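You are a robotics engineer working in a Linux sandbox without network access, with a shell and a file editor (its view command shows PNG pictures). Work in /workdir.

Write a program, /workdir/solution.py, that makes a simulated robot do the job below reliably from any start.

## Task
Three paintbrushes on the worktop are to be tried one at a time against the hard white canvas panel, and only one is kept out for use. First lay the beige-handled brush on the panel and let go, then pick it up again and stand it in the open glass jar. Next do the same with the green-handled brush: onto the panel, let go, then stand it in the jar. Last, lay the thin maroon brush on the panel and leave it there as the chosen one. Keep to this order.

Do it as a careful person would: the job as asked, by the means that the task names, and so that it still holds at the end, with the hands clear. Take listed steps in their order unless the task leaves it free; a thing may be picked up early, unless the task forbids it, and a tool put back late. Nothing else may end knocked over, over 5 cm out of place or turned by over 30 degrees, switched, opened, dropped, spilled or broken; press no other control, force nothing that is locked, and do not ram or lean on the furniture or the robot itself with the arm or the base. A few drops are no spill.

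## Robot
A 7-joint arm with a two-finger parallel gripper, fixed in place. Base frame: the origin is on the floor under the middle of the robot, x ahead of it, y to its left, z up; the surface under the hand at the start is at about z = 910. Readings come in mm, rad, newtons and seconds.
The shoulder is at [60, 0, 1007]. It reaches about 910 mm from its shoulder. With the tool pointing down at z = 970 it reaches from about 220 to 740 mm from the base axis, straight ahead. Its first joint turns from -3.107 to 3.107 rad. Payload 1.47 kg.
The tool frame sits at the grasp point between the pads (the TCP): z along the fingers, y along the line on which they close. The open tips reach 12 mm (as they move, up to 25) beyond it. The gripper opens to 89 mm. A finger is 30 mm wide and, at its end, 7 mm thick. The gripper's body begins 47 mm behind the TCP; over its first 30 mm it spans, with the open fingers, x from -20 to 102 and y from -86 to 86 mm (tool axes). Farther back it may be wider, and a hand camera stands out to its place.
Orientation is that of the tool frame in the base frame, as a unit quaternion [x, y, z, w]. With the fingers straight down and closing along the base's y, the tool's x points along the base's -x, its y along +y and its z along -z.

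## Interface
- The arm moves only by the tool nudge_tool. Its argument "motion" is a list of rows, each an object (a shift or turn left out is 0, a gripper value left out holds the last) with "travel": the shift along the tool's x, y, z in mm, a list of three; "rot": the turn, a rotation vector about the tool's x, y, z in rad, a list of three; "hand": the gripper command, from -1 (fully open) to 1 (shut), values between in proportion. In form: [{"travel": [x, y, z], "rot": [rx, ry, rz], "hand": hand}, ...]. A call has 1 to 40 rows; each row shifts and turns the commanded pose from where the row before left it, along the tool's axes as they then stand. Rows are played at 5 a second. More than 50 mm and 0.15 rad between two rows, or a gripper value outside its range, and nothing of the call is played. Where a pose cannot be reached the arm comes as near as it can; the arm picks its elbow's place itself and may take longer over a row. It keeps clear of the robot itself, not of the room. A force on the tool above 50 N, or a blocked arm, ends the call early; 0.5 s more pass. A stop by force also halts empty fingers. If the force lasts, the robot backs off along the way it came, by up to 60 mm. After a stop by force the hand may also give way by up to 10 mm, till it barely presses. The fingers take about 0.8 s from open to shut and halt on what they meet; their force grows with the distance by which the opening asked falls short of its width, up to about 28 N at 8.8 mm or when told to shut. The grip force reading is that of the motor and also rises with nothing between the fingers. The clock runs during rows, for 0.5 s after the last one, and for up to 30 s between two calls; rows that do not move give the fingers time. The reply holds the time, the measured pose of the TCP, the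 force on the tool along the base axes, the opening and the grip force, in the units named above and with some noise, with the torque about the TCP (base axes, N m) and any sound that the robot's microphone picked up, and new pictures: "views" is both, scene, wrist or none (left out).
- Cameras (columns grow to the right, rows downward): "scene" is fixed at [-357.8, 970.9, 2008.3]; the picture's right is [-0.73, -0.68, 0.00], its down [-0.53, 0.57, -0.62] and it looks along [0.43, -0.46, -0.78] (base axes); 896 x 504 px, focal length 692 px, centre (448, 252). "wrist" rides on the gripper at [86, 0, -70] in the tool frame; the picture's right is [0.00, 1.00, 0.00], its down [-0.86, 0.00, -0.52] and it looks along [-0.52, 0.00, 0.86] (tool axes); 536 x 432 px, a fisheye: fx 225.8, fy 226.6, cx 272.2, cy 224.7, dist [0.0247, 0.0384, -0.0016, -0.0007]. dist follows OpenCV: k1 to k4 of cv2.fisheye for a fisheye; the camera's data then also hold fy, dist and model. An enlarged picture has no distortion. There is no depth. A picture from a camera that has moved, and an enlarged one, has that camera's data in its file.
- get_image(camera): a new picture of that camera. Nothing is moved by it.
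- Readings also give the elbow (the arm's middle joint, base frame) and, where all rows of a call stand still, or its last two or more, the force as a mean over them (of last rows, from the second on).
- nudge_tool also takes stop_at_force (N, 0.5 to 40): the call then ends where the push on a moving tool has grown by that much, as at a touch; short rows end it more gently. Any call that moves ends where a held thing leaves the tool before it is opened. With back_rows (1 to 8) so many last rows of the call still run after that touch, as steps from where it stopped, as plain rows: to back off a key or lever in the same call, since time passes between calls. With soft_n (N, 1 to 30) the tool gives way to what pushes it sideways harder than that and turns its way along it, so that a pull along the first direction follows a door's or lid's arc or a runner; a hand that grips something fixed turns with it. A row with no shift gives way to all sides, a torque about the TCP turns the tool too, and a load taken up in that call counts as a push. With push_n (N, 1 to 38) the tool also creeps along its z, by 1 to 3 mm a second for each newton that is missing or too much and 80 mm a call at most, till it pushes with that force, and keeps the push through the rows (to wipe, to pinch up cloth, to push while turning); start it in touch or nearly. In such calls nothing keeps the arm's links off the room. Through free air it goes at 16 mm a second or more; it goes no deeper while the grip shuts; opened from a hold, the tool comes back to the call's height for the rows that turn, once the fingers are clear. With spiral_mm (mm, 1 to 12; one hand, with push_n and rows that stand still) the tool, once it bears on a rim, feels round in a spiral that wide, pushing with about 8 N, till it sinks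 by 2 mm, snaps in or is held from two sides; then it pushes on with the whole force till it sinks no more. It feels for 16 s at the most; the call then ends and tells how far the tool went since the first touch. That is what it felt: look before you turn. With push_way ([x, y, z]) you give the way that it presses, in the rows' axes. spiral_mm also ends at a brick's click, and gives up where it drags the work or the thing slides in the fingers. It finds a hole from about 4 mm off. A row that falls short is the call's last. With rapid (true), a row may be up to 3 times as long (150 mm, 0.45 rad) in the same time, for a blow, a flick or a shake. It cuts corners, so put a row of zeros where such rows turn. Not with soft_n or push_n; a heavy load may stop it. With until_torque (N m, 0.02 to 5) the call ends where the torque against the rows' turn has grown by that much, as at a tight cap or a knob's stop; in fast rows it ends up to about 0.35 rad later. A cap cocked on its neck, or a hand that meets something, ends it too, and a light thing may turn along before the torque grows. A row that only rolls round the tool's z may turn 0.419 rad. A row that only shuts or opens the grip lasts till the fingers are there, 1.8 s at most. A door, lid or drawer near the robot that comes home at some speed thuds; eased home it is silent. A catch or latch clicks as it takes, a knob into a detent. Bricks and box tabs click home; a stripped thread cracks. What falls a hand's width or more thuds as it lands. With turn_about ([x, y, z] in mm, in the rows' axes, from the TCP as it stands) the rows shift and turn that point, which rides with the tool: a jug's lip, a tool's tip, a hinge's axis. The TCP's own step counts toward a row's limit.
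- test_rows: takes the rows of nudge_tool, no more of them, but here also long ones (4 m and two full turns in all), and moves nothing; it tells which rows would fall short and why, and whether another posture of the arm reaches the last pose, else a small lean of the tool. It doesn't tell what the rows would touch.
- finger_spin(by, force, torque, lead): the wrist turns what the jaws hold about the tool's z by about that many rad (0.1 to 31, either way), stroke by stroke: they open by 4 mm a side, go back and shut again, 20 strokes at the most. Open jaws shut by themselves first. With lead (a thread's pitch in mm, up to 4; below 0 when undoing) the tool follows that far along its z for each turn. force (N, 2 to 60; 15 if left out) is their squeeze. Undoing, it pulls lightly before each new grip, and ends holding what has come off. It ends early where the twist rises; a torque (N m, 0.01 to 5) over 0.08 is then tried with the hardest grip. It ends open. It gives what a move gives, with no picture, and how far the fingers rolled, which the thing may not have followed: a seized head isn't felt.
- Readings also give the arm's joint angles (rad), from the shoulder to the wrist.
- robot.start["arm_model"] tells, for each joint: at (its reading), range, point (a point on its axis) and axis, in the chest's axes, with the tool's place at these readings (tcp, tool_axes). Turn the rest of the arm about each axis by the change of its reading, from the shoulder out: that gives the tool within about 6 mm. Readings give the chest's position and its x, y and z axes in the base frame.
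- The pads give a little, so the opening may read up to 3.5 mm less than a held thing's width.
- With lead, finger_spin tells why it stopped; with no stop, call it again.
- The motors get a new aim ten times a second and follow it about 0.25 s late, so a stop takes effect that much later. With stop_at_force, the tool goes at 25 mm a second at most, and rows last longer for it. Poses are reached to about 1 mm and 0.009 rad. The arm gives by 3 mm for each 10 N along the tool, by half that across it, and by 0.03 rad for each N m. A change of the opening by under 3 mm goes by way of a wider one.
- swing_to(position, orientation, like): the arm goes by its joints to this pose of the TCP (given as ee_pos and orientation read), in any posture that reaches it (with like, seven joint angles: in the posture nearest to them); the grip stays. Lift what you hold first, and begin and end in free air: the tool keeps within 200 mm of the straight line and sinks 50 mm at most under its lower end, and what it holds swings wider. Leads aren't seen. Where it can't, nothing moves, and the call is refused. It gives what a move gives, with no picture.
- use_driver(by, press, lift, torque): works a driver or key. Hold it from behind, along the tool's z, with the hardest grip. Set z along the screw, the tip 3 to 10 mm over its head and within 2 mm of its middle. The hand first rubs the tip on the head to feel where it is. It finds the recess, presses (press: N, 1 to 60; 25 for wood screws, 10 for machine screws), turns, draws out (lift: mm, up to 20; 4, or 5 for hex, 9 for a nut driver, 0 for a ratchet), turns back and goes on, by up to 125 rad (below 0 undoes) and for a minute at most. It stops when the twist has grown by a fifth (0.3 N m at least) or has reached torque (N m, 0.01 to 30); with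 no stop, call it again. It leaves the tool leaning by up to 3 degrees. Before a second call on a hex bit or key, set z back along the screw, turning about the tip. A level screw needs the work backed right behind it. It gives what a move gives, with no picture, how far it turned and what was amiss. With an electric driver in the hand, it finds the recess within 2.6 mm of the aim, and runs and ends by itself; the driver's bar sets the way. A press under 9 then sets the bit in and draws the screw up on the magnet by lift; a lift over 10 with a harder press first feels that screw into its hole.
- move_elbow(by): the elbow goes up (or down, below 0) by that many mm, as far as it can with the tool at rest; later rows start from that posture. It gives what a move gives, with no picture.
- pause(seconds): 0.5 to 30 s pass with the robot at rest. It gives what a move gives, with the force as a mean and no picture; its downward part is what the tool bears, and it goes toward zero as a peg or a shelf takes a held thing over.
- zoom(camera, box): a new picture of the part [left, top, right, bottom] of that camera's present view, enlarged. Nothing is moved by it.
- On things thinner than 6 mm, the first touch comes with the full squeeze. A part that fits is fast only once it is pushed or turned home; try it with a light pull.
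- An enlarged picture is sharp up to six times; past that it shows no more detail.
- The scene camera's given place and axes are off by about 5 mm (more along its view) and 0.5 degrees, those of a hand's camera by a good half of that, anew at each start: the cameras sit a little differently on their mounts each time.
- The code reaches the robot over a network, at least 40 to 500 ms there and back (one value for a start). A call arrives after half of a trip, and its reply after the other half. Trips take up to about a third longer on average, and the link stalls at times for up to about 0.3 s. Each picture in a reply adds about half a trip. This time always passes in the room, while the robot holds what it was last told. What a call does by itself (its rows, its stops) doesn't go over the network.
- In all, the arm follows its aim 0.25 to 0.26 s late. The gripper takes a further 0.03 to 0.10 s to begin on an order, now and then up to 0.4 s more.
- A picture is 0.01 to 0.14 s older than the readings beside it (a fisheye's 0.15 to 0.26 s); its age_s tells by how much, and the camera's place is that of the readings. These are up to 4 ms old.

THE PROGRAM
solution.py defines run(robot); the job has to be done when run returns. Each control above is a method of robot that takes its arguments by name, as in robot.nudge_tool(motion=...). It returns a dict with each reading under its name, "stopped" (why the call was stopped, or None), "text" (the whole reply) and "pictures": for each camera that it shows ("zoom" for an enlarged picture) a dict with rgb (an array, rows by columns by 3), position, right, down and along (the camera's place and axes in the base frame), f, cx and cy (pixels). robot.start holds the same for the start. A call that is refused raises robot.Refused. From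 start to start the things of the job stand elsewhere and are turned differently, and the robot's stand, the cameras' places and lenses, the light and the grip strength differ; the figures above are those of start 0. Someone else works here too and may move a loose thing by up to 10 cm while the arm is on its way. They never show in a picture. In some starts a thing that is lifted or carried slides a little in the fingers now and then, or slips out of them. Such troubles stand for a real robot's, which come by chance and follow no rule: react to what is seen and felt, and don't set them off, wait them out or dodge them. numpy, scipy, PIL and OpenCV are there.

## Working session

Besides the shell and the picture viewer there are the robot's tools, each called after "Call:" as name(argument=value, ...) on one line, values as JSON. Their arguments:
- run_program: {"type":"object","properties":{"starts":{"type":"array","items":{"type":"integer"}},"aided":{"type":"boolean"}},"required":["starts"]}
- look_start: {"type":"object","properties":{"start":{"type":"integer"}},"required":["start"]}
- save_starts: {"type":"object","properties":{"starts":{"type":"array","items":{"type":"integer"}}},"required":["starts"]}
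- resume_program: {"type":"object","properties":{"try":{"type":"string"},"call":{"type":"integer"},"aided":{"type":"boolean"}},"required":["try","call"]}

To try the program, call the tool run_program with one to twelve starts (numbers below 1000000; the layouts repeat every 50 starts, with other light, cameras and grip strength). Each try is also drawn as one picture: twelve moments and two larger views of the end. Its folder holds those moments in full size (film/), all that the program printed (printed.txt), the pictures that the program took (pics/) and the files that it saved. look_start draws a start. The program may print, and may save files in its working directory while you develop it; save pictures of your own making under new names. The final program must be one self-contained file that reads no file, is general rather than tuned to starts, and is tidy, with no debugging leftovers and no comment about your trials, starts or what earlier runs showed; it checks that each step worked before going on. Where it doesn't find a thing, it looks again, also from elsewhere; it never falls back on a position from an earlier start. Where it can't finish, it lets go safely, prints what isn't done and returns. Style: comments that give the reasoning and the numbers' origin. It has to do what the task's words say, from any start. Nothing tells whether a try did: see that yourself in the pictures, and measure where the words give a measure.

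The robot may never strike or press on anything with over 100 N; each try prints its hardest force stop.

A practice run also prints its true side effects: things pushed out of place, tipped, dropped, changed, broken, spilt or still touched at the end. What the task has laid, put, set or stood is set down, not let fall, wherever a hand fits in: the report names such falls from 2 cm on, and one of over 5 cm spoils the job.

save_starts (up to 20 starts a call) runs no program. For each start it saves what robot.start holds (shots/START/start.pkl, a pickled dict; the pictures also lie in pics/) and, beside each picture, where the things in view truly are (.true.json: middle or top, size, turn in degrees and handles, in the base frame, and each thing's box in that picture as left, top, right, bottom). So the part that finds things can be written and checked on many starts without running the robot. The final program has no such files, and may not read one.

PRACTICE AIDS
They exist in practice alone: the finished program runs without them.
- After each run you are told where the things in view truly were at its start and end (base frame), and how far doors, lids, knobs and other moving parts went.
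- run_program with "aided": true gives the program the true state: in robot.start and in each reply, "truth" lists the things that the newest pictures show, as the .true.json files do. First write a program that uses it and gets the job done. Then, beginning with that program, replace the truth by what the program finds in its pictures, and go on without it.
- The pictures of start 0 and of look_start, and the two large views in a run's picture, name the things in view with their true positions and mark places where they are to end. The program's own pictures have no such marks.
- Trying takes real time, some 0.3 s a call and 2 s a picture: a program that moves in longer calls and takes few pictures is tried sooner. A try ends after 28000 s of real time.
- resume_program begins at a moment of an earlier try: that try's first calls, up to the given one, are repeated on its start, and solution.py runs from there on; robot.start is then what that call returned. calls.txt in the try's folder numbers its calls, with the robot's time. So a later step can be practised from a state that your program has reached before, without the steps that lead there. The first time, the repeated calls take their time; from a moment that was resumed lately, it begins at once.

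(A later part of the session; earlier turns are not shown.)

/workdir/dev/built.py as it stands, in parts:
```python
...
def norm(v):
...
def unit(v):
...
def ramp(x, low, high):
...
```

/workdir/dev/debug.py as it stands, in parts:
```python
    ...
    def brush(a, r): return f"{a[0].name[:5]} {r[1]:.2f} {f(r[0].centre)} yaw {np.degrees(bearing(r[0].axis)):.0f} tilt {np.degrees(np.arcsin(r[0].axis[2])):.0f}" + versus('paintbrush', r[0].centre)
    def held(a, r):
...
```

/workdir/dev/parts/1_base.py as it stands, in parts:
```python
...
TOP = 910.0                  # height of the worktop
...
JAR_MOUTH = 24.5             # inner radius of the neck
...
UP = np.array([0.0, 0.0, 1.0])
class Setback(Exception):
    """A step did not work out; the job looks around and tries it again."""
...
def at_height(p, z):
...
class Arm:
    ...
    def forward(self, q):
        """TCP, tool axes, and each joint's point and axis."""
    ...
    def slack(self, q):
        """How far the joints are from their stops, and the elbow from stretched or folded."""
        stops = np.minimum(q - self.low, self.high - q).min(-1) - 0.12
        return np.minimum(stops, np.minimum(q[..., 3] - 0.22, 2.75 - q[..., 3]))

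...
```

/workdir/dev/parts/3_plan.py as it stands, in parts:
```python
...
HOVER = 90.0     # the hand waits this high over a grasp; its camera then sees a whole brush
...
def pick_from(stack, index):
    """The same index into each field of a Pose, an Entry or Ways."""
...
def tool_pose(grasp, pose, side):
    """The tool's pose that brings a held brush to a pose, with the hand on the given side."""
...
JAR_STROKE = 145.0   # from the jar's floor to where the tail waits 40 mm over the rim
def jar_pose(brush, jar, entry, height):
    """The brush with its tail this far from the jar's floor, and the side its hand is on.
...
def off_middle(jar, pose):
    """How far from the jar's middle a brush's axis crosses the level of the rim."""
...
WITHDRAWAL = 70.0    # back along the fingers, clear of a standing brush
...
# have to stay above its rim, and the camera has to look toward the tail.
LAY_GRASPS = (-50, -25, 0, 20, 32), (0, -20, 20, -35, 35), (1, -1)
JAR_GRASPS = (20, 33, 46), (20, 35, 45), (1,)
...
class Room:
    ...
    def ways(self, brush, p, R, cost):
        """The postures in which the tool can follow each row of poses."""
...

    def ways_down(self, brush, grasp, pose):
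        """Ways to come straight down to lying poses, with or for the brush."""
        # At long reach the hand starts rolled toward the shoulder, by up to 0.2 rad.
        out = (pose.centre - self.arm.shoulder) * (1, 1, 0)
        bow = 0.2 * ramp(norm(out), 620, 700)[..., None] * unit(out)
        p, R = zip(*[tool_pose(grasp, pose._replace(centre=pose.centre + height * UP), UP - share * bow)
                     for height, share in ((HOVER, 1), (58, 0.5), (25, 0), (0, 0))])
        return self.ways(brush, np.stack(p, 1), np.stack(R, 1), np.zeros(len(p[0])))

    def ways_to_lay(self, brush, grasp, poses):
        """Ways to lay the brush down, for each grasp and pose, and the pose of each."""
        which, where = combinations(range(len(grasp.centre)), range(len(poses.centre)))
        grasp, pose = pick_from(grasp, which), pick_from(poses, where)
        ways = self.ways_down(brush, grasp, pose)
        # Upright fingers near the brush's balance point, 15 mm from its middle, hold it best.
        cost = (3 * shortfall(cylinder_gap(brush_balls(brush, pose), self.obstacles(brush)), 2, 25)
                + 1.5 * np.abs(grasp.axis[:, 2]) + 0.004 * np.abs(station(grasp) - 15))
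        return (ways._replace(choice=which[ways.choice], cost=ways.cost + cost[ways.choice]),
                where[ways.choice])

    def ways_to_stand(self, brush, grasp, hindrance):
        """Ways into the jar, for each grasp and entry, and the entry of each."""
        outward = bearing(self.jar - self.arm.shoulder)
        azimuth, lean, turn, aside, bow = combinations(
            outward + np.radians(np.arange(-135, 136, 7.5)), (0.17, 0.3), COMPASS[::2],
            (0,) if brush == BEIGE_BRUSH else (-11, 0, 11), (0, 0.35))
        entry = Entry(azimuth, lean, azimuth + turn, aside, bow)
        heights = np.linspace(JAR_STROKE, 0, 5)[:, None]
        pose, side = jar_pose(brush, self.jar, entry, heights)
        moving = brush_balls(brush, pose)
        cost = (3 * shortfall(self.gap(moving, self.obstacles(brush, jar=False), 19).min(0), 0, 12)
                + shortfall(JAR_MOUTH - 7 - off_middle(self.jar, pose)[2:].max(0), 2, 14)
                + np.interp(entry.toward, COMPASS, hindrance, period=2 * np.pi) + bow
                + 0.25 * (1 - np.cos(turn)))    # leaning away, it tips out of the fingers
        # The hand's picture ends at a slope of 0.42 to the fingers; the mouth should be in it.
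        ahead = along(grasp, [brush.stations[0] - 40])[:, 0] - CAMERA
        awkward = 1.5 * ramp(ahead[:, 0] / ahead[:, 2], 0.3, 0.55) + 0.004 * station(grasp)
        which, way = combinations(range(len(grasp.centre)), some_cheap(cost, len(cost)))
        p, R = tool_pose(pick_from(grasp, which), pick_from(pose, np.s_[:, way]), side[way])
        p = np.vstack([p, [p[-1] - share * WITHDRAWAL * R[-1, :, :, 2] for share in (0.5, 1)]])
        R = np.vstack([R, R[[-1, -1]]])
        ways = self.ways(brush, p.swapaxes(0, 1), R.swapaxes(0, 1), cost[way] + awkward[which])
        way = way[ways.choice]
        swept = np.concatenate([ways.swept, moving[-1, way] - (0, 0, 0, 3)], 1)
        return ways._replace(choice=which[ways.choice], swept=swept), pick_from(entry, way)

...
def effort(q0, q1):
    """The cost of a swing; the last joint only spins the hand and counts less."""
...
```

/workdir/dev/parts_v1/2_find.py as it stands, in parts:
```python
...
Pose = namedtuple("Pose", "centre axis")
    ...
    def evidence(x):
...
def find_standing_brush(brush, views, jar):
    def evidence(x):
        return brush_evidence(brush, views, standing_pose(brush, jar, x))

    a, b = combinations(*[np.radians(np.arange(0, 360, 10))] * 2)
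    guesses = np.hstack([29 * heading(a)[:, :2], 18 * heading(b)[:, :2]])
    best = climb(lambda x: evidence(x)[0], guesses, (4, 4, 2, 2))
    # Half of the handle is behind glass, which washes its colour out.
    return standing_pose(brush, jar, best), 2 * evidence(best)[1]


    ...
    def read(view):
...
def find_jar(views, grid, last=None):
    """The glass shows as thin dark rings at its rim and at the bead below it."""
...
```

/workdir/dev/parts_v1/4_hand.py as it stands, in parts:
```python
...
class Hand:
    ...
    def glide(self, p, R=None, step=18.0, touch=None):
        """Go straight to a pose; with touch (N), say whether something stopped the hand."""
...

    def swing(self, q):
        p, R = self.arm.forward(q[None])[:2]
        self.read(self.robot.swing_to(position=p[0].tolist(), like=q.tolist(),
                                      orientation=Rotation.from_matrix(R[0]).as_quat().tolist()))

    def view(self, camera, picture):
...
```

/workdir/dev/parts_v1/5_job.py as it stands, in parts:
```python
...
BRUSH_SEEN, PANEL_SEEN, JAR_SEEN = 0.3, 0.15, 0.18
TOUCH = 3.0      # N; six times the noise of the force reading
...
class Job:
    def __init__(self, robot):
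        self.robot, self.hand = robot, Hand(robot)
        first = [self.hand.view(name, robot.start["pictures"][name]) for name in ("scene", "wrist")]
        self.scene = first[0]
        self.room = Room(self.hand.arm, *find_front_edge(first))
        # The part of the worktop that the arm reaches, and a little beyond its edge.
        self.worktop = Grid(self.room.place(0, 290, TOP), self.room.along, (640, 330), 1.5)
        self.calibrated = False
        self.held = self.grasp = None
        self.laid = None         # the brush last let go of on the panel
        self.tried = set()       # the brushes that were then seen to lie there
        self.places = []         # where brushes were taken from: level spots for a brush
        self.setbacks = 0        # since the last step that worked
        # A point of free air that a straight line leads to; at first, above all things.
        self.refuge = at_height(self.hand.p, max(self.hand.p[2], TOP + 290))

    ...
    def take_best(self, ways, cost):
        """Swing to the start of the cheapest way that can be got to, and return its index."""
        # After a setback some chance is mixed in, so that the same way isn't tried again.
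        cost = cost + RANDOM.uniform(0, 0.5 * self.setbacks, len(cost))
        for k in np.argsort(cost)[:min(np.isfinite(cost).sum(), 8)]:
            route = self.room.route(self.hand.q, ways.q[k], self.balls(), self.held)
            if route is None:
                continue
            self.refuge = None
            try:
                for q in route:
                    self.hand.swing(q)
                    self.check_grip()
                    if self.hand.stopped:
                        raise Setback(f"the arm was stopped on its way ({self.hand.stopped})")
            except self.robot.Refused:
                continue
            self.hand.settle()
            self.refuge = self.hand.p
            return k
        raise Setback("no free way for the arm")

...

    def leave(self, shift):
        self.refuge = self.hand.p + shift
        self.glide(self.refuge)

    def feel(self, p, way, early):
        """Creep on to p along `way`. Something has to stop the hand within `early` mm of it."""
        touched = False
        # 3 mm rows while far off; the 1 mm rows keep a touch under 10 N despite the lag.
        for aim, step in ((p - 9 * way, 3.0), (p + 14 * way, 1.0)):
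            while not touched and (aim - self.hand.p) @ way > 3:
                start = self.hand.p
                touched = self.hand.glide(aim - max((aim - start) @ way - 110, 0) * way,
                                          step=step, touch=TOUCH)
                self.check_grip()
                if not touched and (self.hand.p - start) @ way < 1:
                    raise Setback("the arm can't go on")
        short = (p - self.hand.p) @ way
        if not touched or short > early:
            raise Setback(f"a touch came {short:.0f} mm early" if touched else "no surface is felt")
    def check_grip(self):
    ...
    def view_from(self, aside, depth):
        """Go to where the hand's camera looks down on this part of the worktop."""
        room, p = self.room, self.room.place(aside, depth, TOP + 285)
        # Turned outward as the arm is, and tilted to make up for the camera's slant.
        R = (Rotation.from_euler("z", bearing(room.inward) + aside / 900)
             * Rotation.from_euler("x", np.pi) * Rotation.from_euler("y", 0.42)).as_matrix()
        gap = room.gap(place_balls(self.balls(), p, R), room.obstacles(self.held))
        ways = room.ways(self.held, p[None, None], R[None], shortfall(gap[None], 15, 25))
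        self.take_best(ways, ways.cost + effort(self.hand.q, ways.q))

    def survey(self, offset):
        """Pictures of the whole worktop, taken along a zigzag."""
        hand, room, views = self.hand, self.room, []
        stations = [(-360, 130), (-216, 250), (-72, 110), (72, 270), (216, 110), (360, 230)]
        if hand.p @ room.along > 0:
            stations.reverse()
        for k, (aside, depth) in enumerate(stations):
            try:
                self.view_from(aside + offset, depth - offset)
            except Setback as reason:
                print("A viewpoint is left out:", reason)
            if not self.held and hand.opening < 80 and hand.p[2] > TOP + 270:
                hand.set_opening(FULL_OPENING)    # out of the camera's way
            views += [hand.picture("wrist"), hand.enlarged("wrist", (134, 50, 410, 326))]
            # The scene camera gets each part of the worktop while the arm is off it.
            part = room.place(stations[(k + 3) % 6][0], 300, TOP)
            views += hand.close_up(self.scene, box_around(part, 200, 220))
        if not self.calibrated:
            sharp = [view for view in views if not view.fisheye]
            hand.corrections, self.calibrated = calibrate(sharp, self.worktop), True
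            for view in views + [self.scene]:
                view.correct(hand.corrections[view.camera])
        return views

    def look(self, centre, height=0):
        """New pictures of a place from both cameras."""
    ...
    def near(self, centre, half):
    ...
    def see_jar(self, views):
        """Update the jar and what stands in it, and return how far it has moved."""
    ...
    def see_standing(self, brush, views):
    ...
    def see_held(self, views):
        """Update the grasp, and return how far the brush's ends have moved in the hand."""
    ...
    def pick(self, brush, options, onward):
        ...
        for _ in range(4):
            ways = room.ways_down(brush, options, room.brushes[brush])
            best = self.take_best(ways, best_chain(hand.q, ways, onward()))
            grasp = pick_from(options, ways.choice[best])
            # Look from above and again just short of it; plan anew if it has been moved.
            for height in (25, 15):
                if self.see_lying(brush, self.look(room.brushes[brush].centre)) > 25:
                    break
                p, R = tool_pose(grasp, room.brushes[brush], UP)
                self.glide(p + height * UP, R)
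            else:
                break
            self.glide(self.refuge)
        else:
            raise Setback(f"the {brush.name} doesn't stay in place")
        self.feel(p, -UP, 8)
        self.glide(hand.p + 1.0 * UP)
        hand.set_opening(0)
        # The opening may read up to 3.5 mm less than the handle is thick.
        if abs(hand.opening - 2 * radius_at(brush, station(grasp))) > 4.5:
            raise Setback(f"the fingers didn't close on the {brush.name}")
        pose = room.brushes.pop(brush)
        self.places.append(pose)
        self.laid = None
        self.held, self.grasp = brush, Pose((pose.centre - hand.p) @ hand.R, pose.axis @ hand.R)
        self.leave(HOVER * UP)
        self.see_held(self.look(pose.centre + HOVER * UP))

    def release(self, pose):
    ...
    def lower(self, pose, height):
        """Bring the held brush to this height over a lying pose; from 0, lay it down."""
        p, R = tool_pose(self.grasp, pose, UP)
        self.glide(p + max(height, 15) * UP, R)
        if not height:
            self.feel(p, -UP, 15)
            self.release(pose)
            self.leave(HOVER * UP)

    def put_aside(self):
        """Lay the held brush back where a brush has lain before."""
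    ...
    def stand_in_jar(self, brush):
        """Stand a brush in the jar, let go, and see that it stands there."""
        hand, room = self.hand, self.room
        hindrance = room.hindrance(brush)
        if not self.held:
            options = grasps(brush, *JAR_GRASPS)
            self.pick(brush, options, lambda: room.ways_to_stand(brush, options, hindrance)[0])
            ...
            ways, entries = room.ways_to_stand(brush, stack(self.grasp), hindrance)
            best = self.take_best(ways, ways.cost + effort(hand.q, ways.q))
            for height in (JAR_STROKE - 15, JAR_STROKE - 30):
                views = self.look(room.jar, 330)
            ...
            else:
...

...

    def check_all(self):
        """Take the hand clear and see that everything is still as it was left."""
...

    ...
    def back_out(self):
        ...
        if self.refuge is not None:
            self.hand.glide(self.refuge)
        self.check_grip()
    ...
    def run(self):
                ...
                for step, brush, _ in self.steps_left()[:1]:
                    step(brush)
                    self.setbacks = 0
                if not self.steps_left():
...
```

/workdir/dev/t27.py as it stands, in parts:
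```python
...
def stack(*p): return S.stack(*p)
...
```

```bash
cd /workdir/runs && grep -h "nudge" 009_start*/log.txt | grep -v TOUCH | awk '{print $(NF-1), $NF}' | sort -n | awk '$1<20' | tr '\n' ';'; echo; cat 009_start2/log.txt | cut -c1-170 | tail -45
```

```text
7.6 22.9;8.6 28.0;8.7 28.1;8.9 27.9;12.1 27.8;12.7 28.2;12.9 27.8;13.1 27.9;13.2 28.1;13.2 28.3;13.3 23.1;13.3 28.1;13.4 22.7;13.4 28.3;13.5 22.7;13.5 28.3;13.6 27.4;13.6 27.7;13.6 28.1;13.7 23.2;13.7 27.8;13.7 28.0;13.8 27.8;14.1 28.0;14.3 27.6;
 305.9   look24
 305.9   held_brush green 0.64 station 27 (slid 1) pivot 0.5 yaw -114 tilt 80 err [-1 -1 -1] yaw -120 tilt 98 TRUE-in-hand [16.3 -1.2 38.8]
 305.9   jar 0.38 [163 709 910] err [2 -0 0] yaw 6 tilt 0
 305.9   standing_brush beige 0.75 [175 722 1023] yaw 53 tilt 65 err [-1 -3 -0] yaw 53 tilt 65
 323.6   nudge [137.7 680.2 1064.1] F [0.3 0.6 1.1] open 13.1 28.1 stopped in row 13: TOUCH
 324.9   look25
 324.9   jar 0.18 [163 707 910] err [2 -2 0] yaw 6 tilt 0
 324.9   held_brush green 0.38 station 26 (slid 1) pivot -1.8 yaw -111 tilt 78 err [1 2 0] yaw -116 tilt 99 TRUE-in-hand [15.8 -0.6 38.9]
 328.4   nudge [137.7 680.2 1064.1] F [-0.7 0.1 -0.2] open 32.0 0.1 
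 333.3   look26
 333.3   standing_brush green 0.39 [145 692 1024] yaw -115 tilt 66 err [-1 -1 -1] yaw -113 tilt 114
 333.3 TRY_ON_PANEL maroon brush
 336.0   nudge [113.0 621.8 1094.1] F [0.2 0.6 -0.1] open 32.0 0.1 
 340.9   swing [126 555 1100] [1.6 -0.1 0.2 2.2 1.5 -0.4 1.1]  
 343.1   swing [225 506 1077] [1.0 -0.2 0.1 2.2 0.6 0.6 1.3]  
 345.9   swing [408 475 1026] [1.0 0.4 -0.1 1.4 0.0 1.4 1.6]  
 347.2   look27
 347.2   lying_brush maroo 0.76 [424 464 914] yaw 143 tilt 0 err [-1 -0 0] yaw 143 tilt 1
 352.4   look28
 352.4   lying_brush maroo 0.82 [424 464 914] yaw 143 tilt 0 err [-1 -0 0] yaw 143 tilt 1
 362.2   nudge [408.9 475.6 934.8] F [-0.2 -0.7 0.4] open 32.0 0.1 stopped in row 13: TOUCH
 367.3   nudge [408.9 475.7 935.7] F [-0.9 -1.2 -0.7] open 8.7 28.1 
 371.8   look29
 371.8   held_brush maroo 0.86 station 20 (slid -1) pivot -2.7 yaw 143 tilt 3 err [0 -0 -1] yaw 143 tilt 3 TRUE-in-hand [19.6 -0.0 21.5]
 375.1   swing [301 307 1030] [1.0 -0.3 -0.0 2.2 -0.1 1.3 1.2]  
 376.4   look30
 376.4   held_brush maroo 0.87 station 20 (slid 0) pivot -0.6 yaw 164 tilt 1 err [0 -0 -3] yaw 164 tilt 3 TRUE-in-hand [19.6 -0.1 21.6]
 376.4   panel 0.42 [321 300 914] yaw -251 err [2 -3 2] yaw 110 tilt 0
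 381.5   look31
 381.5   held_brush maroo 0.87 station 20 (slid -0) pivot 0.4 yaw 164 tilt -0 err [-0 -0 -2] yaw 164 tilt 4 TRUE-in-hand [19.9 -0.0 21.4]
 381.5   panel 0.39 [322 300 914] yaw -251 err [3 -3 2] yaw 110 tilt 0
 391.9   nudge [301.8 307.1 939.6] F [0.4 -0.3 1.1] open 8.7 27.7 stopped in row 13: TOUCH
 394.7   nudge [301.9 307.1 939.6] F [-0.1 -0.2 0.2] open 31.5 0.1 
 399.2   look32
 399.2   panel 0.38 [321 299 914] yaw -250 err [2 -2 2] yaw 110 tilt 0
 399.2   lying_brush maroo 0.86 [320 300 918] yaw 164 tilt 0 err [-1 -0 0] yaw 164 tilt 9
 399.2 CHECK_ALL
 403.6   swing [177 440 1195] [1.2 -0.3 0.2 1.9 -0.1 1.2 0.4]  
 404.9   look33
 404.9   standing_brush beige 0.59 [176 722 1023] yaw 52 tilt 65 err [-0 -2 -0] yaw 52 tilt 65
 404.9   standing_brush green 0.37 [144 693 1023] yaw -108 tilt 65 err [-2 -0 -2] yaw -113 tilt 114
 404.9   look34
 404.9   panel 0.45 [321 299 914] yaw -250 err [2 -2 2] yaw 110 tilt 0
 404.9   lying_brush maroo 0.79 [321 300 918] yaw 164 tilt 0 err [-0 -0 0] yaw 164 tilt 9
 404.9 PRINT Done: two brushes stand in the jar, the maroon one lies on the panel.
```

```bash
cd /workdir/dev && export OMP_NUM_THREADS=1 && python - <<'E'
def rep(a,b):
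    global s
    assert s.count(a)==1,(s.count(a),a)
    s=s.replace(a,b)
p='parts/1_base.py';s=open(p).read()
rep('''        """How far the joints are from their stops, and the elbow from stretched or folded."""
''','''        """How far the joints are from their stops, and the elbow from stretched or folded."""
        # The links have a crank, so the arm is stretched at an elbow angle of 0.42.
''')
rep('q[..., 3] - 0.22','q[..., 3] - 0.55')
open(p,'w').write(s)
p='parts/2_find.py';s=open(p).read()
rep('2 * evidence(best)[1]','3 * evidence(best)[1]')
open(p,'w').write(s)
p='parts/3_plan.py';s=open(p).read()
rep('LAY_GRASPS = (-50, -25, 0, 20, 32), (0, -20, 20, -35, 35), (1, -1)','LAY_GRASPS = (-70, -50, -25, 0, 20, 32), (0, -10, 10, -20, 20, -35, 35), (1, -1)')
open(p,'w').write(s)
p='parts/4_hand.py';s=open(p).read()
rep('''    def swing(self, q):
        p, R = self.arm.forward(q[None])[:2]
        self.read(self.robot.swing_to(position=p[0].tolist(), like=q.tolist(),
                                      orientation=Rotation.from_matrix(R[0]).as_quat().tolist()))
''','''    def swing(self, q, splits=3):
        """Go to a posture; a stretch for which swing_to finds no way is done in halves."""
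        p, R = self.arm.forward(q[None])[:2]
        try:
            self.read(self.robot.swing_to(position=p[0].tolist(), like=q.tolist(),
                                          orientation=Rotation.from_matrix(R[0]).as_quat().tolist()))
        except self.robot.Refused:
            if not splits:
                raise
            self.swing((self.q + q) / 2, splits - 1)
            if not self.stopped:
                self.swing(q, splits - 1)
''')
open(p,'w').write(s)
p='parts/5_job.py';s=open(p).read()
rep('''        # A point of free air that a straight line leads to; at first, above all things.
        self.refuge = at_height(self.hand.p, max(self.hand.p[2], TOP + 290))''','''        # A pose in free air that a straight line leads to; at first, above all things.
        self.refuge = at_height(self.hand.p, max(self.hand.p[2], TOP + 290)), self.hand.R''')
rep('self.refuge = self.hand.p\n','self.refuge = self.hand.p, self.hand.R\n')
rep('''    def leave(self, shift):
        self.refuge = self.hand.p + shift
        self.glide(self.refuge)

    def feel(self, p, way, early):
        """Creep on to p along `way`. Something has to stop the hand within `early` mm of it."""
        touched = False
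        # 3 mm rows while far off; the 1 mm rows keep a touch under 10 N despite the lag.
        for aim, step in ((p - 9 * way, 3.0), (p + 14 * way, 1.0)):
            while not touched and (aim - self.hand.p) @ way > 3:
                start = self.hand.p
                touched = self.hand.glide(aim - max((aim - start) @ way - 110, 0) * way,
                                          step=step, touch=TOUCH)
                self.check_grip()
                if not touched and (self.hand.p - start) @ way < 1:
                    raise Setback("the arm can't go on")
        short = (p - self.hand.p) @ way
''','''    def feel(self, p, R, way, early):
        """Creep on to a pose along `way`. Something has to stop the hand within `early` mm of it."""
        # 3 mm rows while far off; the 1 mm rows keep a touch under 10 N despite the lag.
        touched = (self.hand.glide(p - 9 * way, R, step=3.0, touch=TOUCH)
                   or self.hand.glide(p + 14 * way, R, step=1.0, touch=TOUCH))
        self.check_grip()
        short = (p - self.hand.p) @ way
''')
rep('room.ways(self.held, p[None, None], R[None],','room.ways(self.held, p[None, None], R[None, None],')
rep('''        for k, (aside, depth) in enumerate(stations):
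            try:
                self.view_from(aside + offset, depth - offset)
            except Setback as reason:
                print("A viewpoint is left out:", reason)
''','''        missed = 0
        for k, (aside, depth) in enumerate(stations):
            try:
                self.view_from(aside + offset, depth - offset)
            except Setback:
                # Four viewpoints still show all of it; with fewer, splashes pass for things.
                missed += 1
                if missed > 2:
                    raise
                continue
''')
rep('''            self.glide(self.refuge)
        else:
            raise Setback(f"the {brush.name} doesn't stay in place")
        self.feel(p, -UP, 8)''','''            self.glide(*self.refuge)
        else:
            raise Setback(f"the {brush.name} doesn't stay in place")
        self.feel(p, R, -UP, 8)''')
rep('''        self.leave(HOVER * UP)
        self.see_held(''','''        self.glide(*self.refuge)
        self.see_held(''')
rep('''            self.feel(p, -UP, 15)
            self.release(pose)
            self.leave(HOVER * UP)''','''            self.feel(p, R, -UP, 15)
            self.release(pose)
            self.glide(*self.refuge)''')
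rep('''            self.glide(self.refuge)
        else:
            raise Setback("the panel''','''            self.glide(*self.refuge)
        else:
            raise Setback("the panel''')
a=s.index('            best = self.take_best(ways, ways.cost + effort(hand.q, ways.q))\n            for height in (JAR');b=s.index('    def check_all')
s=s[:a]+'''            entry = pick_from(entries, self.take_best(ways, ways.cost + effort(hand.q, ways.q)))
            for height in (JAR_STROKE - 15, JAR_STROKE - 30):
                views = self.look(room.jar, 330)
                if max(self.see_held(views), self.see_jar(views)) > 20:
                    break
                self.glide(*tool_pose(self.grasp, *jar_pose(brush, room.jar, entry, height)))
            else:
                break
            self.glide(*self.refuge)
        else:
            raise Setback("the jar doesn't stay in place")
        pose, side = jar_pose(brush, room.jar, entry, 0)
        self.feel(*tool_pose(self.grasp, pose, side), -pose.axis, 25)
        self.check_in_jar(self.look(room.jar, 240))
        self.release(pose)
        self.refuge = hand.p - WITHDRAWAL * hand.R[:, 2], hand.R
        self.glide(*self.refuge)
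        self.see_standing(brush, self.look(room.jar, 240))

    def check_in_jar(self, views):
        """Before letting go: the jar hasn't gone elsewhere and the handle is in its mouth."""
        hand, room = self.hand, self.room
        jar, score = find_jar(views, self.near(room.jar, 40), room.jar)
        self.see_held(views)
        pose = Pose(hand.p + hand.R @ self.grasp.centre, hand.R @ self.grasp.axis)
        if off_middle(jar if score > JAR_SEEN else room.jar, pose) > JAR_MOUTH + 5:
            raise Setback(f"the {self.held.name} has missed the jar")

'''+s[b:]
rep('self.hand.glide(self.refuge)','self.hand.glide(*self.refuge)')
rep('''                    step(brush)
''','''                    if self.held not in (None, brush):
                        self.put_aside()
                    step(brush)
''')
open(p,'w').write(s)
E
(python t27.py 0 1 2 3 4 5 6 7 8 9 > a.txt &  python t27.py 10 11 12 13 14 15 16 17 18 19 > b.txt; wait); cat a.txt b.txt
```

```text
 0  | p0.0 l0.1 p0.1 s0.2+(t35 s24 turn30) | p0.0+ l0.1+ p0.0 s3.9+(t35 s24 turn300) | p0.0 l0.1  33s
 1  | p0.0 l0.0 p0.0 s0.2+(t35 s24 turn30) | p0.0 l0.2 p0.0 s4.0+(t35 s24 turn270) | p0.0+ l0.0  36s
 2  | p0.0 l0.0 p0.0 s0.1(t35 s24 turn330) | p0.0 l0.0 p0.1 s3.8+(t45 s40 turn60) | p0.0 l0.0  31s
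 3  | p0.0 l0.0 p0.0 s0.2+(t35 s24 turn30) | p0.0 l0.3 p0.0 s4.0+(t35 s24 turn270) | p0.0+ l0.1  32s
 4  | p0.0 l0.2 p0.0 s0.3+(t35 s11 turn0) | p0.0+ l0.4 p0.3 s4.1+(t35 s24 turn270) | p0.0+ l0.5+  35s
 5  | p0.0 l0.0 p0.0 s0.2+(t35 s24 turn60) | p0.0 l0.1 p0.0 s4.0+(t45 s40 turn270) | p0.0++ l0.2  31s
 6  | p0.0 l0.1 p0.0 s0.2+(t35 s24 turn330) | p0.0 l0.2 p0.0 s3.9+(t45 s27 turn90) | p0.0 l0.0  30s
 7  | p0.0 l0.0 p0.0 s3.9++(t20 s8 turn60 bow) | p0.0+++ l0.0 p0.0 s5.3++(t45 s27 turn210 bow) | p0.0+! l0.1  29s
 8  | p0.0 l0.2 p0.0 s0.2+(t35 s24 turn300) | p0.0 l0.3 p0.0 s3.9+(t45 s27 turn60) | p0.0 l0.0  26s
 9  | p0.0 l0.1 p0.0 s0.2+(t35 s24 turn330) | p0.0 l0.2+ p0.0 s3.9+(t35 s24 turn60) | p0.0 l0.1  33s
10  | p0.1++ l0.7+ p0.0+ s0.2+(t45 s27 turn300) | p0.0+ l0.7++ p0.0 s3.8+(t45 s40 turn60) | FAIL p n0  30s
11  | p0.0 l0.3 p0.0 s0.3+(t35 s24 turn30) | p0.0 l0.0 p0.0 s3.9+(t45 s27 turn300) | p0.0+ l0.0  35s
12  | p0.0 l0.0 p0.0 s0.2+(t35 s24 turn30) | p0.0 l0.3 p0.0 s4.0+(t35 s24 turn270) | p0.2+ l0.0  32s
13  | p0.0 l0.0 p0.0 s0.2+(t35 s24 turn60) | p0.0 l0.1+ p0.0 s3.9+(t35 s24 turn270) | p0.1+ l0.2  32s
14  | p0.0 l0.4 p0.0 s0.2+(t45 s27 turn30) | p0.0 l0.3 p0.0 s4.0+(t45 s27 turn270) | p0.0 l0.0  28s
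15  | p0.0 l0.0 p0.0 s0.4+(t35 s24 turn60) | p0.0 l0.1 p0.0 s4.0+(t45 s27 turn240) | p0.0+ l0.0  30s
16  | p0.0 l0.0 p0.0 s0.2+(t35 s24 turn30) | p0.0 l0.2 p0.0 s4.0+(t35 s24 turn270) | p0.0 l0.0  38s
17  | p0.0 l0.0 p0.0 s0.2+(t35 s24 turn30) | p0.0 l0.3 p0.0 s4.0+(t35 s24 turn270) | p0.0+ l0.0  38s
18  | p0.0 l0.1 p0.0+ s0.2+(t45 s27 turn330) | p0.0 l0.1 p0.0 s3.9+(t45 s27 turn60) | p1.1+ l0.1+  37s
19  | p0.0 l0.0 p0.0 s0.1+(t45 s14 turn0) | p0.0 l0.1 p0.0 s4.0+(t45 s27 turn90) | p0.0+ l0.2  35s
```

```bash
cd /workdir/dev && export OMP_NUM_THREADS=1 && sed -i 's/19).min(0), 0, 12)/19).min(0), -3, 12)/; s/(-11, 0, 11)/(-12, 0, 12)/' parts/3_plan.py && python t28.py | head -24; python t27.py 10
```

```text
1 -35 [-37. -30. -23. -15.  -7.  -1. -14.] [710. 710. 709. 709. 709. 709. 710.] [9.0, 9.0, 9.0, 9.0, 9.0, 9.0, 9.0]
1 -28 [-23. -15.  -7.   1.   5.  -4. -12.] [713. 713. 713. 713. 713. 714. 716.] [9.0, 9.0, 9.0, 9.0, 9.0, 9.0, 9.0]
1 -20 [ -9.  -4.   2.   8.   2.  -9. -11.] [716. 717. 717. 718. 719. 720. 723.] [9.0, 9.0, 9.0, 9.0, 9.0, 9.0, 9.0]
1 -10 [ -0.   6.  10.   1.  -6. -11. -11.] [722. 723. 724. 725. 727. 729. 734.] [9.0, 9.0, 9.0, 9.0, 9.0, 9.0, 9.0]
1 0 [ -4.   3.   9.   5.  -4. -12. -12.] [726. 727. 729. 731. 733. 736. 741.] [9.0, 9.0, 9.0, 9.0, 9.0, 9.0, 9.0]
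-1 -35 [-37. -30. -23. -15.  -7.  -1. -14.] [710. 710. 709. 709. 709. 709. 710.] [9.0, 9.0, 9.0, 9.0, 9.0, 9.0, 9.0]
-1 -28 [-23. -15.  -7.   1.   5.  -4. -12.] [713. 713. 713. 713. 713. 714. 716.] [9.0, 9.0, 9.0, 9.0, 9.0, 9.0, 9.0]
-1 -20 [ -4.   5.  14.   9.   2.  -9. -11.] [716. 717. 717. 718. 719. 720. 723.] [9.0, 9.0, 9.0, 9.0, 9.0, 9.0, 9.0]
-1 -10 [ 16.  19.  10.   1.  -6. -11. -11.] [722. 723. 724. 725. 727. 729. 734.] [9.0, 9.0, 9.0, 9.0, 9.0, 9.0, 9.0]
-1 0 [ 19.  23.  14.   5.  -4. -12. -12.] [726. 727. 729. 731. 733. 736. 741.] [9.0, 9.0, 9.0, 9.0, 9.0, 9.0, 9.0]
[[ 0.4   0.78  0.82  1.04 -0.26  1.23 -1.32]
 [ 0.81  0.66  0.06  1.04  0.31  1.24 -1.58]
 [ 1.15  0.72 -0.57  1.01  0.74  1.35 -1.74]
 [-2.89 -1.03 -1.78  1.01 -0.78  1.37 -1.13]]
0 [ True  True  True  True] [0.49 0.49 0.46 0.04] [1.04 1.04 1.01 1.01] [71. 71. 71. 71.]
1 [ True  True  True  True] [0.34 0.34 0.31 0.14] [0.89 0.89 0.86 0.86] [43. 43. 43. 43.]
2 [ True  True  True  True] [0.09 0.09 0.05 0.05] [0.64 0.64 0.6  0.6 ] [19. 19. 19. 19.]
3 [ True  True  True  True] [0.22 0.22 0.19 0.19] [0.77 0.77 0.74 0.74] [12. 12. 12.  2.]
[-3.05433 -2.02458 -3.05433 -0.05236 -3.05433 -1.65806 -3.05433] [3.05433 2.05949 3.05433 3.15905 3.05433 3.10669 3.05433]
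[636.  641.6 645.6 648.  648.8 648.  645.6 641.6]
[[[  60.    0. 1007.]
  [  60.    0. 1007.]
  [ 200.   -0. 1264.]
  [ 246.   -0. 1239.]
[ 0.1  0.   0.   0.   0.1  0.4  1.1  5.3 12.  15.1 15.1 15.1 15.2 12.2
  5.9  2.1  1.1  0.5  0.2  0.1  0.1  0.2  0.2  0.1]
[0. 0. 0. 0. 0. 0. 0. 0. 0. 0. 0. 0. 0. 0. 0. 0. 0. 0. 0. 0. 0. 0. 0. 0.]
10  | p0.1++ l0.6+ p0.0 s0.2+(t35 s24 turn300) | p0.0+ l0.6++ p0.0 s2.4+(t35 s24 turn330) | FAIL p n0  29s
```

```bash
cd /workdir/dev && export OMP_NUM_THREADS=1 && python - <<'E'
def rep(a,b):
    global s
    assert s.count(a)==1,(s.count(a),a)
    s=s.replace(a,b)
p='parts/3_plan.py';s=open(p).read()
a=s.index('    def ways_down');b=s.index('    def ways_to_lay')
s=s[:a]+'''    def tool_over(self, grasp, pose, height):
        """The tool's pose for a brush at this height over a lying pose."""
        # At long reach the hand rolls toward the shoulder. On the worktop that may be
        # 0.1 rad: with one finger down, the pads still get below a thin handle's middle.
        out = (pose.centre - self.arm.shoulder) * (1, 1, 0)
        roll = ramp(norm(out), 630, 710)[..., None] * (0.1 + 0.15 * height / HOVER)
        return tool_pose(grasp, Pose(pose.centre + height * UP, pose.axis), UP - roll * unit(out))

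    def ways_down(self, brush, grasp, pose):
        """Ways to come down to lying poses, with or for the brush."""
        p, R = zip(*[self.tool_over(grasp, pose, height) for height in np.linspace(HOVER, 0, 4)])
        return self.ways(brush, np.stack(p, 1), np.stack(R, 1), np.zeros(len(p[0])))

'''+s[b:]
open(p,'w').write(s)
p='parts/5_job.py';s=open(p).read()
rep('''                p, R = tool_pose(grasp, room.brushes[brush], UP)
                self.glide(p + height * UP, R)
''','''                self.glide(*room.tool_over(grasp, room.brushes[brush], height))
''')
rep('''        self.feel(p, R, -UP, 8)
        self.glide(hand.p + 1.0 * UP)
''','''        self.feel(*room.tool_over(grasp, room.brushes[brush], 0), -UP, 10)
        self.glide(hand.p + 0.6 * UP)    # the tips advance a little as they shut
''')
rep('''        p, R = tool_pose(self.grasp, pose, UP)
        self.glide(p + max(height, 15) * UP, R)
        if not height:
            self.feel(p, R, -UP, 15)''','''        self.glide(*self.room.tool_over(self.grasp, pose, max(height, 15)))
        if not height:
            self.feel(*self.room.tool_over(self.grasp, pose, 0), -UP, 15)''')
open(p,'w').write(s)
E
python t28.py | head -10; python t27.py 10 3 7 13; ./build.sh
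```

```text
1 -35 [-25. -19. -12.  -5.   2.   2. -10.] [684. 683. 683. 682. 682. 682. 683.] [9.0, 9.0, 9.0, 9.0, 9.0, 9.0, 9.0]
1 -28 [-12.  -5.   3.  10.   6.  -1.  -9.] [684. 684. 684. 684. 684. 685. 687.] [9.0, 9.0, 9.0, 9.0, 9.0, 9.0, 9.0]
1 -20 [-6. -1.  4. 10.  5. -4. -8.] [686. 686. 687. 687. 688. 690. 693.] [9.0, 9.0, 3.5, 1.9, 2.8, 9.0, 9.0]
1 -10 [ 3.  9. 13.  5. -1. -7. -7.] [690. 691. 693. 694. 695. 698. 703.] [3.3, 1.7, 0.9, 2.4, 9.0, 9.0, 9.0]
1 0 [ 4.  9. 16.  8.  1. -8. -9.] [694. 696. 698. 699. 701. 704. 710.] [2.9, 1.5, 0.5, 1.8, 9.0, 9.0, 9.0]
-1 -35 [-25. -19. -12.  -5.   2.   2. -10.] [684. 683. 683. 682. 682. 682. 683.] [9.0, 9.0, 9.0, 9.0, 9.0, 9.0, 9.0]
-1 -28 [-12.  -5.   3.  10.   6.  -1.  -9.] [684. 684. 684. 684. 684. 685. 687.] [9.0, 9.0, 9.0, 9.0, 9.0, 9.0, 9.0]
-1 -20 [ 6. 14. 17. 10.  5. -4. -8.] [686. 686. 687. 687. 688. 690. 693.] [9.0, 9.0, 1.3, 1.9, 2.8, 9.0, 9.0]
-1 -10 [23. 22. 13.  5. -1. -7. -7.] [690. 691. 693. 694. 695. 698. 703.] [0.4, 0.2, 0.9, 2.4, 9.0, 9.0, 9.0]
-1 0 [25. 25. 17.  8.  1. -8. -9.] [694. 696. 698. 699. 701. 704. 710.] [0.0, 0.0, 0.4, 1.8, 9.0, 9.0, 9.0]
10  | p0.1++ l0.6+ p0.0+ s0.2+(t45 s27 turn300) | p0.0+ l0.5++ p0.0 s2.4+(t35 s24 turn330) | p0.0 l0.3  30s
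 3  | p0.0 l0.0 p0.0 s0.2+(t35 s24 turn30) | p0.0 l0.0 p0.0 s2.4+(t35 s24 turn30) | p0.0+ l0.1  31s
 7  | p0.0 l0.0 p0.0 s3.7++(t20 s8 turn60 bow) | p0.0+++ l0.0 p0.0 s3.6+++++(t35 s37 turn180) | p0.0+ l0.1  29s
13  | p0.0 l0.0 p0.0 s0.2+(t35 s24 turn30) | p0.0 l0.1+ p0.0 s2.4(t35 s24 turn30) | p0.0+ l0.1  33s
1669 ../solution.py
```

Call:
run_program(starts=[7,10,3,5,8,9], aided=true)

```text
start 7: the program ran to its end; ended at 374 s after 281 calls; force stops 0; side effects: none; picture: runs/011_start7/film.png
truly, at the start (base frame, mm): flat paintbrush middle [58.0, 444.0, 917.0], turned 176.0 degrees; small canvas panel middle [322.0, 298.0, 912.0], turned -81.0 degrees; brush jar top [459.0, 739.0, 914.0], turned -140.0 degrees; flat paintbrush middle [187.0, 569.0, 917.0], turned 135.0 degrees; short maroon paintbrush middle [459.0, 466.0, 914.0], turned 91.0 degrees
truly, at the end (base frame, mm): flat paintbrush middle [438.0, 746.0, 1023.0], turned 168.0 degrees; small canvas panel middle [325.0, 304.0, 912.0], turned -83.0 degrees; brush jar top [459.0, 739.0, 914.0], turned -140.0 degrees; flat paintbrush middle [464.0, 717.0, 1025.0], turned -53.0 degrees; short maroon paintbrush middle [325.0, 304.0, 918.0], turned 153.0 degrees; water mister trigger middle [387.0, 671.0, 1090.0], turned to -0.0 degrees (shut 0.0, open 20.0); water mister middle [370.0, 646.0, 1022.0], turned -125.0 degrees; rubber stamp middle [426.0, 108.0, 949.0], turned -45.0 degrees; ink pad middle [515.0, 203.0, 918.0], turned -45.0 degrees
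truly, parts that move: water mister trigger turns from 0 (shut) to 20 (open) degrees: -0 at the start, -0 to -0 on the way, -0 at the end; green paint pump head slides from 0 (shut) to 20 (open) mm: -0 at the start, -0 to -0 on the way, -0 at the end; top sink unit drawer slides from 0 (shut) to 475 (open) mm: 0 at the start, 0 to 0 on the way, 0 at the end
372 Done: two brushes stand in the jar, the maroon one lies on the panel.

start 10: the program ran to its end; ended at 714 s after 499 calls; force stops 0; side effects: none; picture: runs/011_start10/film.png
truly, at the start (base frame, mm): flat paintbrush middle [82.0, 554.0, 917.0], turned 135.0 degrees; small canvas panel middle [340.0, 424.0, 912.0], turned -110.0 degrees; brush jar top [151.0, 580.0, 914.0], turned 36.0 degrees; flat paintbrush middle [137.0, 744.0, 917.0], turned 47.0 degrees; short maroon paintbrush middle [443.0, 602.0, 914.0], turned 133.0 degrees; rubber stamp middle [497.0, 179.0, 949.0], turned -45.0 degrees; green paint pump head middle [635.0, 464.0, 1095.0], slid to -0.0 (shut 0.0, open 20.0); ink pad middle [585.0, 274.0, 918.0], turned -45.0 degrees; green paint pump middle [650.0, 479.0, 988.0], turned -45.0 degrees; mixing cup middle [487.0, 641.0, 936.0], turned 135.0 degrees; glass jar middle [151.0, 580.0, 961.0], turned 36.0 degrees; mixing cup middle [598.0, 604.0, 936.0], turned 135.0 degrees
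truly, at the end (base frame, mm): flat paintbrush middle [172.0, 587.0, 1023.0], turned 24.0 degrees; small canvas panel middle [338.0, 427.0, 912.0], turned -108.0 degrees; brush jar top [151.0, 580.0, 914.0], turned 36.0 degrees; flat paintbrush middle [163.0, 598.0, 1025.0], turned 31.0 degrees; short maroon paintbrush middle [457.0, 613.0, 914.0], turned 129.0 degrees; green paint pump head middle [635.0, 464.0, 1095.0], slid to -0.0 (shut 0.0, open 20.0); rubber stamp middle [497.0, 179.0, 949.0], turned -45.0 degrees; ink pad middle [585.0, 274.0, 918.0], turned -45.0 degrees; glass jar middle [151.0, 580.0, 961.0], turned 36.0 degrees; green paint pump middle [650.0, 479.0, 988.0], turned -45.0 degrees; mixing cup middle [487.0, 641.0, 936.0], turned 135.0 degrees; water mister trigger middle [458.0, 741.0, 1090.0], turned to -0.0 degrees (shut 0.0, open 20.0); water mister middle [441.0, 716.0, 1022.0], turned -125.0 degrees; mixing cup middle [598.0, 604.0, 936.0], turned 135.0 degrees
truly, parts that move: green paint pump head slides from 0 (shut) to 20 (open) mm: -0 at the start, -0 to -0 on the way, -0 at the end; water mister trigger turns from 0 (shut) to 20 (open) degrees: -0 at the start, -0 to -0 on the way, -0 at the end; tap lever turns from 0 (shut) to 40 (open) degrees: -0 at the start, -0 to -0 on the way, -0 at the end
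345 Setback: the fingers didn't close on the maroon brush
420 Setback: no free way for the arm
489 Setback: no free way for the arm
568 Setback: the maroon brush has slipped out of the fingers
640 Setback: no free way for the arm
708 Setback: no free way for the arm
714 Not done: the maroon brush is still to be laid on the panel

start 3: the program ran to its end; ended at 361 s after 275 calls; force stops 0; side effects: none; picture: runs/011_start3/film.png
truly, at the start (base frame, mm): flat paintbrush middle [142.0, 523.0, 917.0], turned 143.0 degrees; small canvas panel middle [373.0, 378.0, 912.0], turned -107.0 degrees; flat paintbrush middle [208.0, 590.0, 917.0], turned 135.0 degrees; short maroon paintbrush middle [546.0, 473.0, 914.0], turned 139.0 degrees; rubber stamp middle [462.0, 144.0, 949.0], turned -45.0 degrees; ink pad middle [550.0, 239.0, 918.0], turned -45.0 degrees; green paint pump head middle [697.0, 435.0, 1095.0], slid to -0.0 (shut 0.0, open 20.0); top sink unit drawer middle [395.0, 418.0, 787.0], slid to 0.0 (shut 0.0, open 475.0); green paint pump middle [712.0, 450.0, 988.0], turned -45.0 degrees
truly, at the end (base frame, mm): flat paintbrush middle [169.0, 745.0, 1023.0], turned 141.0 degrees; small canvas panel middle [370.0, 374.0, 912.0], turned -107.0 degrees; flat paintbrush middle [203.0, 715.0, 1025.0], turned -70.0 degrees; short maroon paintbrush middle [373.0, 372.0, 918.0], turned 128.0 degrees; water mister trigger middle [423.0, 706.0, 1090.0], turned to -0.0 degrees (shut 0.0, open 20.0); glass jar middle [187.0, 731.0, 961.0], turned 82.0 degrees; water mister middle [405.0, 681.0, 1022.0], turned -125.0 degrees
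truly, parts that move: green paint pump head slides from 0 (shut) to 20 (open) mm: -0 at the start, -0 to -0 on the way, -0 at the end; top sink unit drawer slides from 0 (shut) to 475 (open) mm: 0 at the start, 0 to 0 on the way, 0 at the end; water mister trigger turns from 0 (shut) to 20 (open) degrees: -0 at the start, -0 to -0 on the way, -0 at the end; second sink unit drawer slides from 0 (shut) to 475 (open) mm: 0 at the start, 0 to 0 on the way, 0 at the end; tap spout turns from 0 (shut) to 60 (open) degrees: 0 at the start, 0 to 0 on the way, 0 at the end; tap lever turns from 0 (shut) to 40 (open) degrees: -0 at the start, -0 to -0 on the way, -0 at the end
359 Done: two brushes stand in the jar, the maroon one lies on the panel.

start 5: the program ran to its end; ended at 758 s after 460 calls; force stops 0; side effects: brush jar was pushed out of place; green pump was pushed out of place; picture: runs/011_start5/film.png
truly, at the start (base frame, mm): flat paintbrush middle [93.0, 475.0, 917.0], turned 135.0 degrees; small canvas panel middle [324.0, 327.0, 912.0], turned -4.0 degrees; brush jar top [214.0, 783.0, 914.0], turned 44.0 degrees; flat paintbrush middle [212.0, 574.0, 917.0], turned 10.0 degrees; short maroon paintbrush middle [474.0, 474.0, 914.0], turned 130.0 degrees
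truly, at the end (base frame, mm): flat paintbrush middle [385.0, 226.0, 921.0], turned 123.0 degrees; small canvas panel middle [328.0, 330.0, 912.0], turned -3.0 degrees; brush jar top [312.0, 694.0, 914.0], turned 152.0 degrees; flat paintbrush middle [212.0, 574.0, 917.0], turned 10.0 degrees; short maroon paintbrush middle [474.0, 474.0, 914.0], turned 130.0 degrees; rubber stamp middle [497.0, 179.0, 949.0], turned -45.0 degrees; green paint pump head middle [676.0, 357.0, 1095.0], slid to -0.0 (shut 0.0, open 20.0); ink pad middle [585.0, 274.0, 918.0], turned -45.0 degrees; mixing cup middle [498.0, 561.0, 936.0], turned 135.0 degrees; green paint pump middle [675.0, 379.0, 988.0], turned 4.0 degrees; mixing cup middle [609.0, 524.0, 936.0], turned 135.0 degrees; glass jar middle [312.0, 694.0, 961.0], turned 152.0 degrees; water mister middle [441.0, 716.0, 1022.0], turned -125.0 degrees; water mister trigger middle [458.0, 741.0, 1090.0], turned to -0.0 degrees (shut 0.0, open 20.0); top sink unit drawer middle [430.0, 453.0, 787.0], slid to 0.0 (shut 0.0, open 475.0)
truly, parts that move: water mister trigger turns from 0 (shut) to 20 (open) degrees: -0 at the start, -0 to -0 on the way, -0 at the end; green paint pump head slides from 0 (shut) to 20 (open) mm: -0 at the start, -0 to -0 on the way, -0 at the end; top sink unit drawer slides from 0 (shut) to 475 (open) mm: 0 at the start, 0 to 0 on the way, 0 at the end; second sink unit drawer slides from 0 (shut) to 475 (open) mm: 0 at the start, 0 to 0 on the way, 0 at the end; tap spout turns from 0 (shut) to 60 (open) degrees: 0 at the start, 0 to 0 on the way, 0 at the end; tap lever turns from 0 (shut) to 40 (open) degrees: -0 at the start, -0 to -0 on the way, -0 at the end
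205 Setback: the beige brush isn't seen in the fingers
242 Setback: no free way for the arm
404 Setback: no free way for the arm
439 Setback: no free way for the arm
647 Setback: the beige brush isn't seen in the fingers
730 Setback: no free way for the arm
757 Not done: the beige brush is still to be stood in the jar; the green brush is still to be laid on the panel; the green brush is still to be stood in the jar; the maroon brush is still to be laid on the panel

start 8: the program ran to its end; ended at 392 s after 273 calls; force stops 0; side effects: none; picture: runs/011_start8/film.png
truly, at the start (base frame, mm): flat paintbrush middle [1.0, 552.0, 917.0], turned 126.0 degrees; small canvas panel middle [233.0, 328.0, 912.0], turned 29.0 degrees; brush jar top [149.0, 634.0, 914.0], turned 18.0 degrees; flat paintbrush middle [111.0, 564.0, 917.0], turned 135.0 degrees; short maroon paintbrush middle [383.0, 407.0, 914.0], turned -74.0 degrees; rubber stamp middle [391.0, 144.0, 949.0], turned -45.0 degrees; ink pad middle [479.0, 239.0, 918.0], turned -45.0 degrees; green paint pump head middle [600.0, 409.0, 1095.0], slid to -0.0 (shut 0.0, open 20.0); green paint pump middle [615.0, 424.0, 988.0], turned -45.0 degrees; mixing cup middle [453.0, 587.0, 936.0], turned 135.0 degrees; top sink unit drawer middle [324.0, 418.0, 787.0], slid to 0.0 (shut 0.0, open 475.0); mixing cup middle [564.0, 549.0, 936.0], turned 135.0 degrees
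truly, at the end (base frame, mm): flat paintbrush middle [142.0, 655.0, 1023.0], turned 115.0 degrees; small canvas panel middle [236.0, 331.0, 912.0], turned 26.0 degrees; brush jar top [149.0, 634.0, 914.0], turned 18.0 degrees; flat paintbrush middle [131.0, 647.0, 1024.0], turned 123.0 degrees; short maroon paintbrush middle [239.0, 330.0, 918.0], turned -29.0 degrees; glass jar middle [149.0, 634.0, 961.0], turned 18.0 degrees; water mister trigger middle [352.0, 706.0, 1090.0], turned to -0.0 degrees (shut 0.0, open 20.0); water mister middle [334.0, 681.0, 1022.0], turned -125.0 degrees
truly, parts that move: green paint pump head slides from 0 (shut) to 20 (open) mm: -0 at the start, -0 to -0 on the way, -0 at the end; top sink unit drawer slides from 0 (shut) to 475 (open) mm: 0 at the start, 0 to 0 on the way, 0 at the end; water mister trigger turns from 0 (shut) to 20 (open) degrees: -0 at the start, -0 to -0 on the way, -0 at the end; second sink unit drawer slides from 0 (shut) to 475 (open) mm: 0 at the start, 0 to 0 on the way, 0 at the end
389 Done: two brushes stand in the jar, the maroon one lies on the panel.

start 9: the program ran to its end; ended at 344 s after 273 calls; force stops 0; side effects: none; picture: runs/011_start9/film.png
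truly, at the start (base frame, mm): flat paintbrush middle [105.0, 387.0, 917.0], turned 140.0 degrees; small canvas panel middle [315.0, 231.0, 912.0], turned -135.0 degrees; flat paintbrush middle [156.0, 467.0, 917.0], turned 135.0 degrees; short maroon paintbrush middle [372.0, 405.0, 914.0], turned 103.0 degrees; glass jar middle [136.0, 596.0, 961.0], turned 164.0 degrees
truly, at the end (base frame, mm): flat paintbrush middle [129.0, 617.0, 1023.0], turned 117.0 degrees; small canvas panel middle [314.0, 231.0, 912.0], turned -135.0 degrees; flat paintbrush middle [118.0, 608.0, 1024.0], turned 125.0 degrees; short maroon paintbrush middle [315.0, 231.0, 918.0], turned 99.0 degrees; glass jar middle [136.0, 596.0, 961.0], turned 164.0 degrees; water mister trigger middle [458.0, 671.0, 1090.0], turned to -0.0 degrees (shut 0.0, open 20.0); water mister middle [441.0, 646.0, 1022.0], turned -125.0 degrees; mixing cup middle [498.0, 491.0, 936.0], turned 135.0 degrees
truly, parts that move: water mister trigger turns from 0 (shut) to 20 (open) degrees: -0 at the start, -0 to -0 on the way, -0 at the end; tap spout turns from 0 (shut) to 60 (open) degrees: 0 at the start, 0 to 0 on the way, 0 at the end; green paint pump head slides from 0 (shut) to 20 (open) mm: -0 at the start, -0 to -0 on the way, -0 at the end
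342 Done: two brushes stand in the jar, the maroon one lies on the panel.
```

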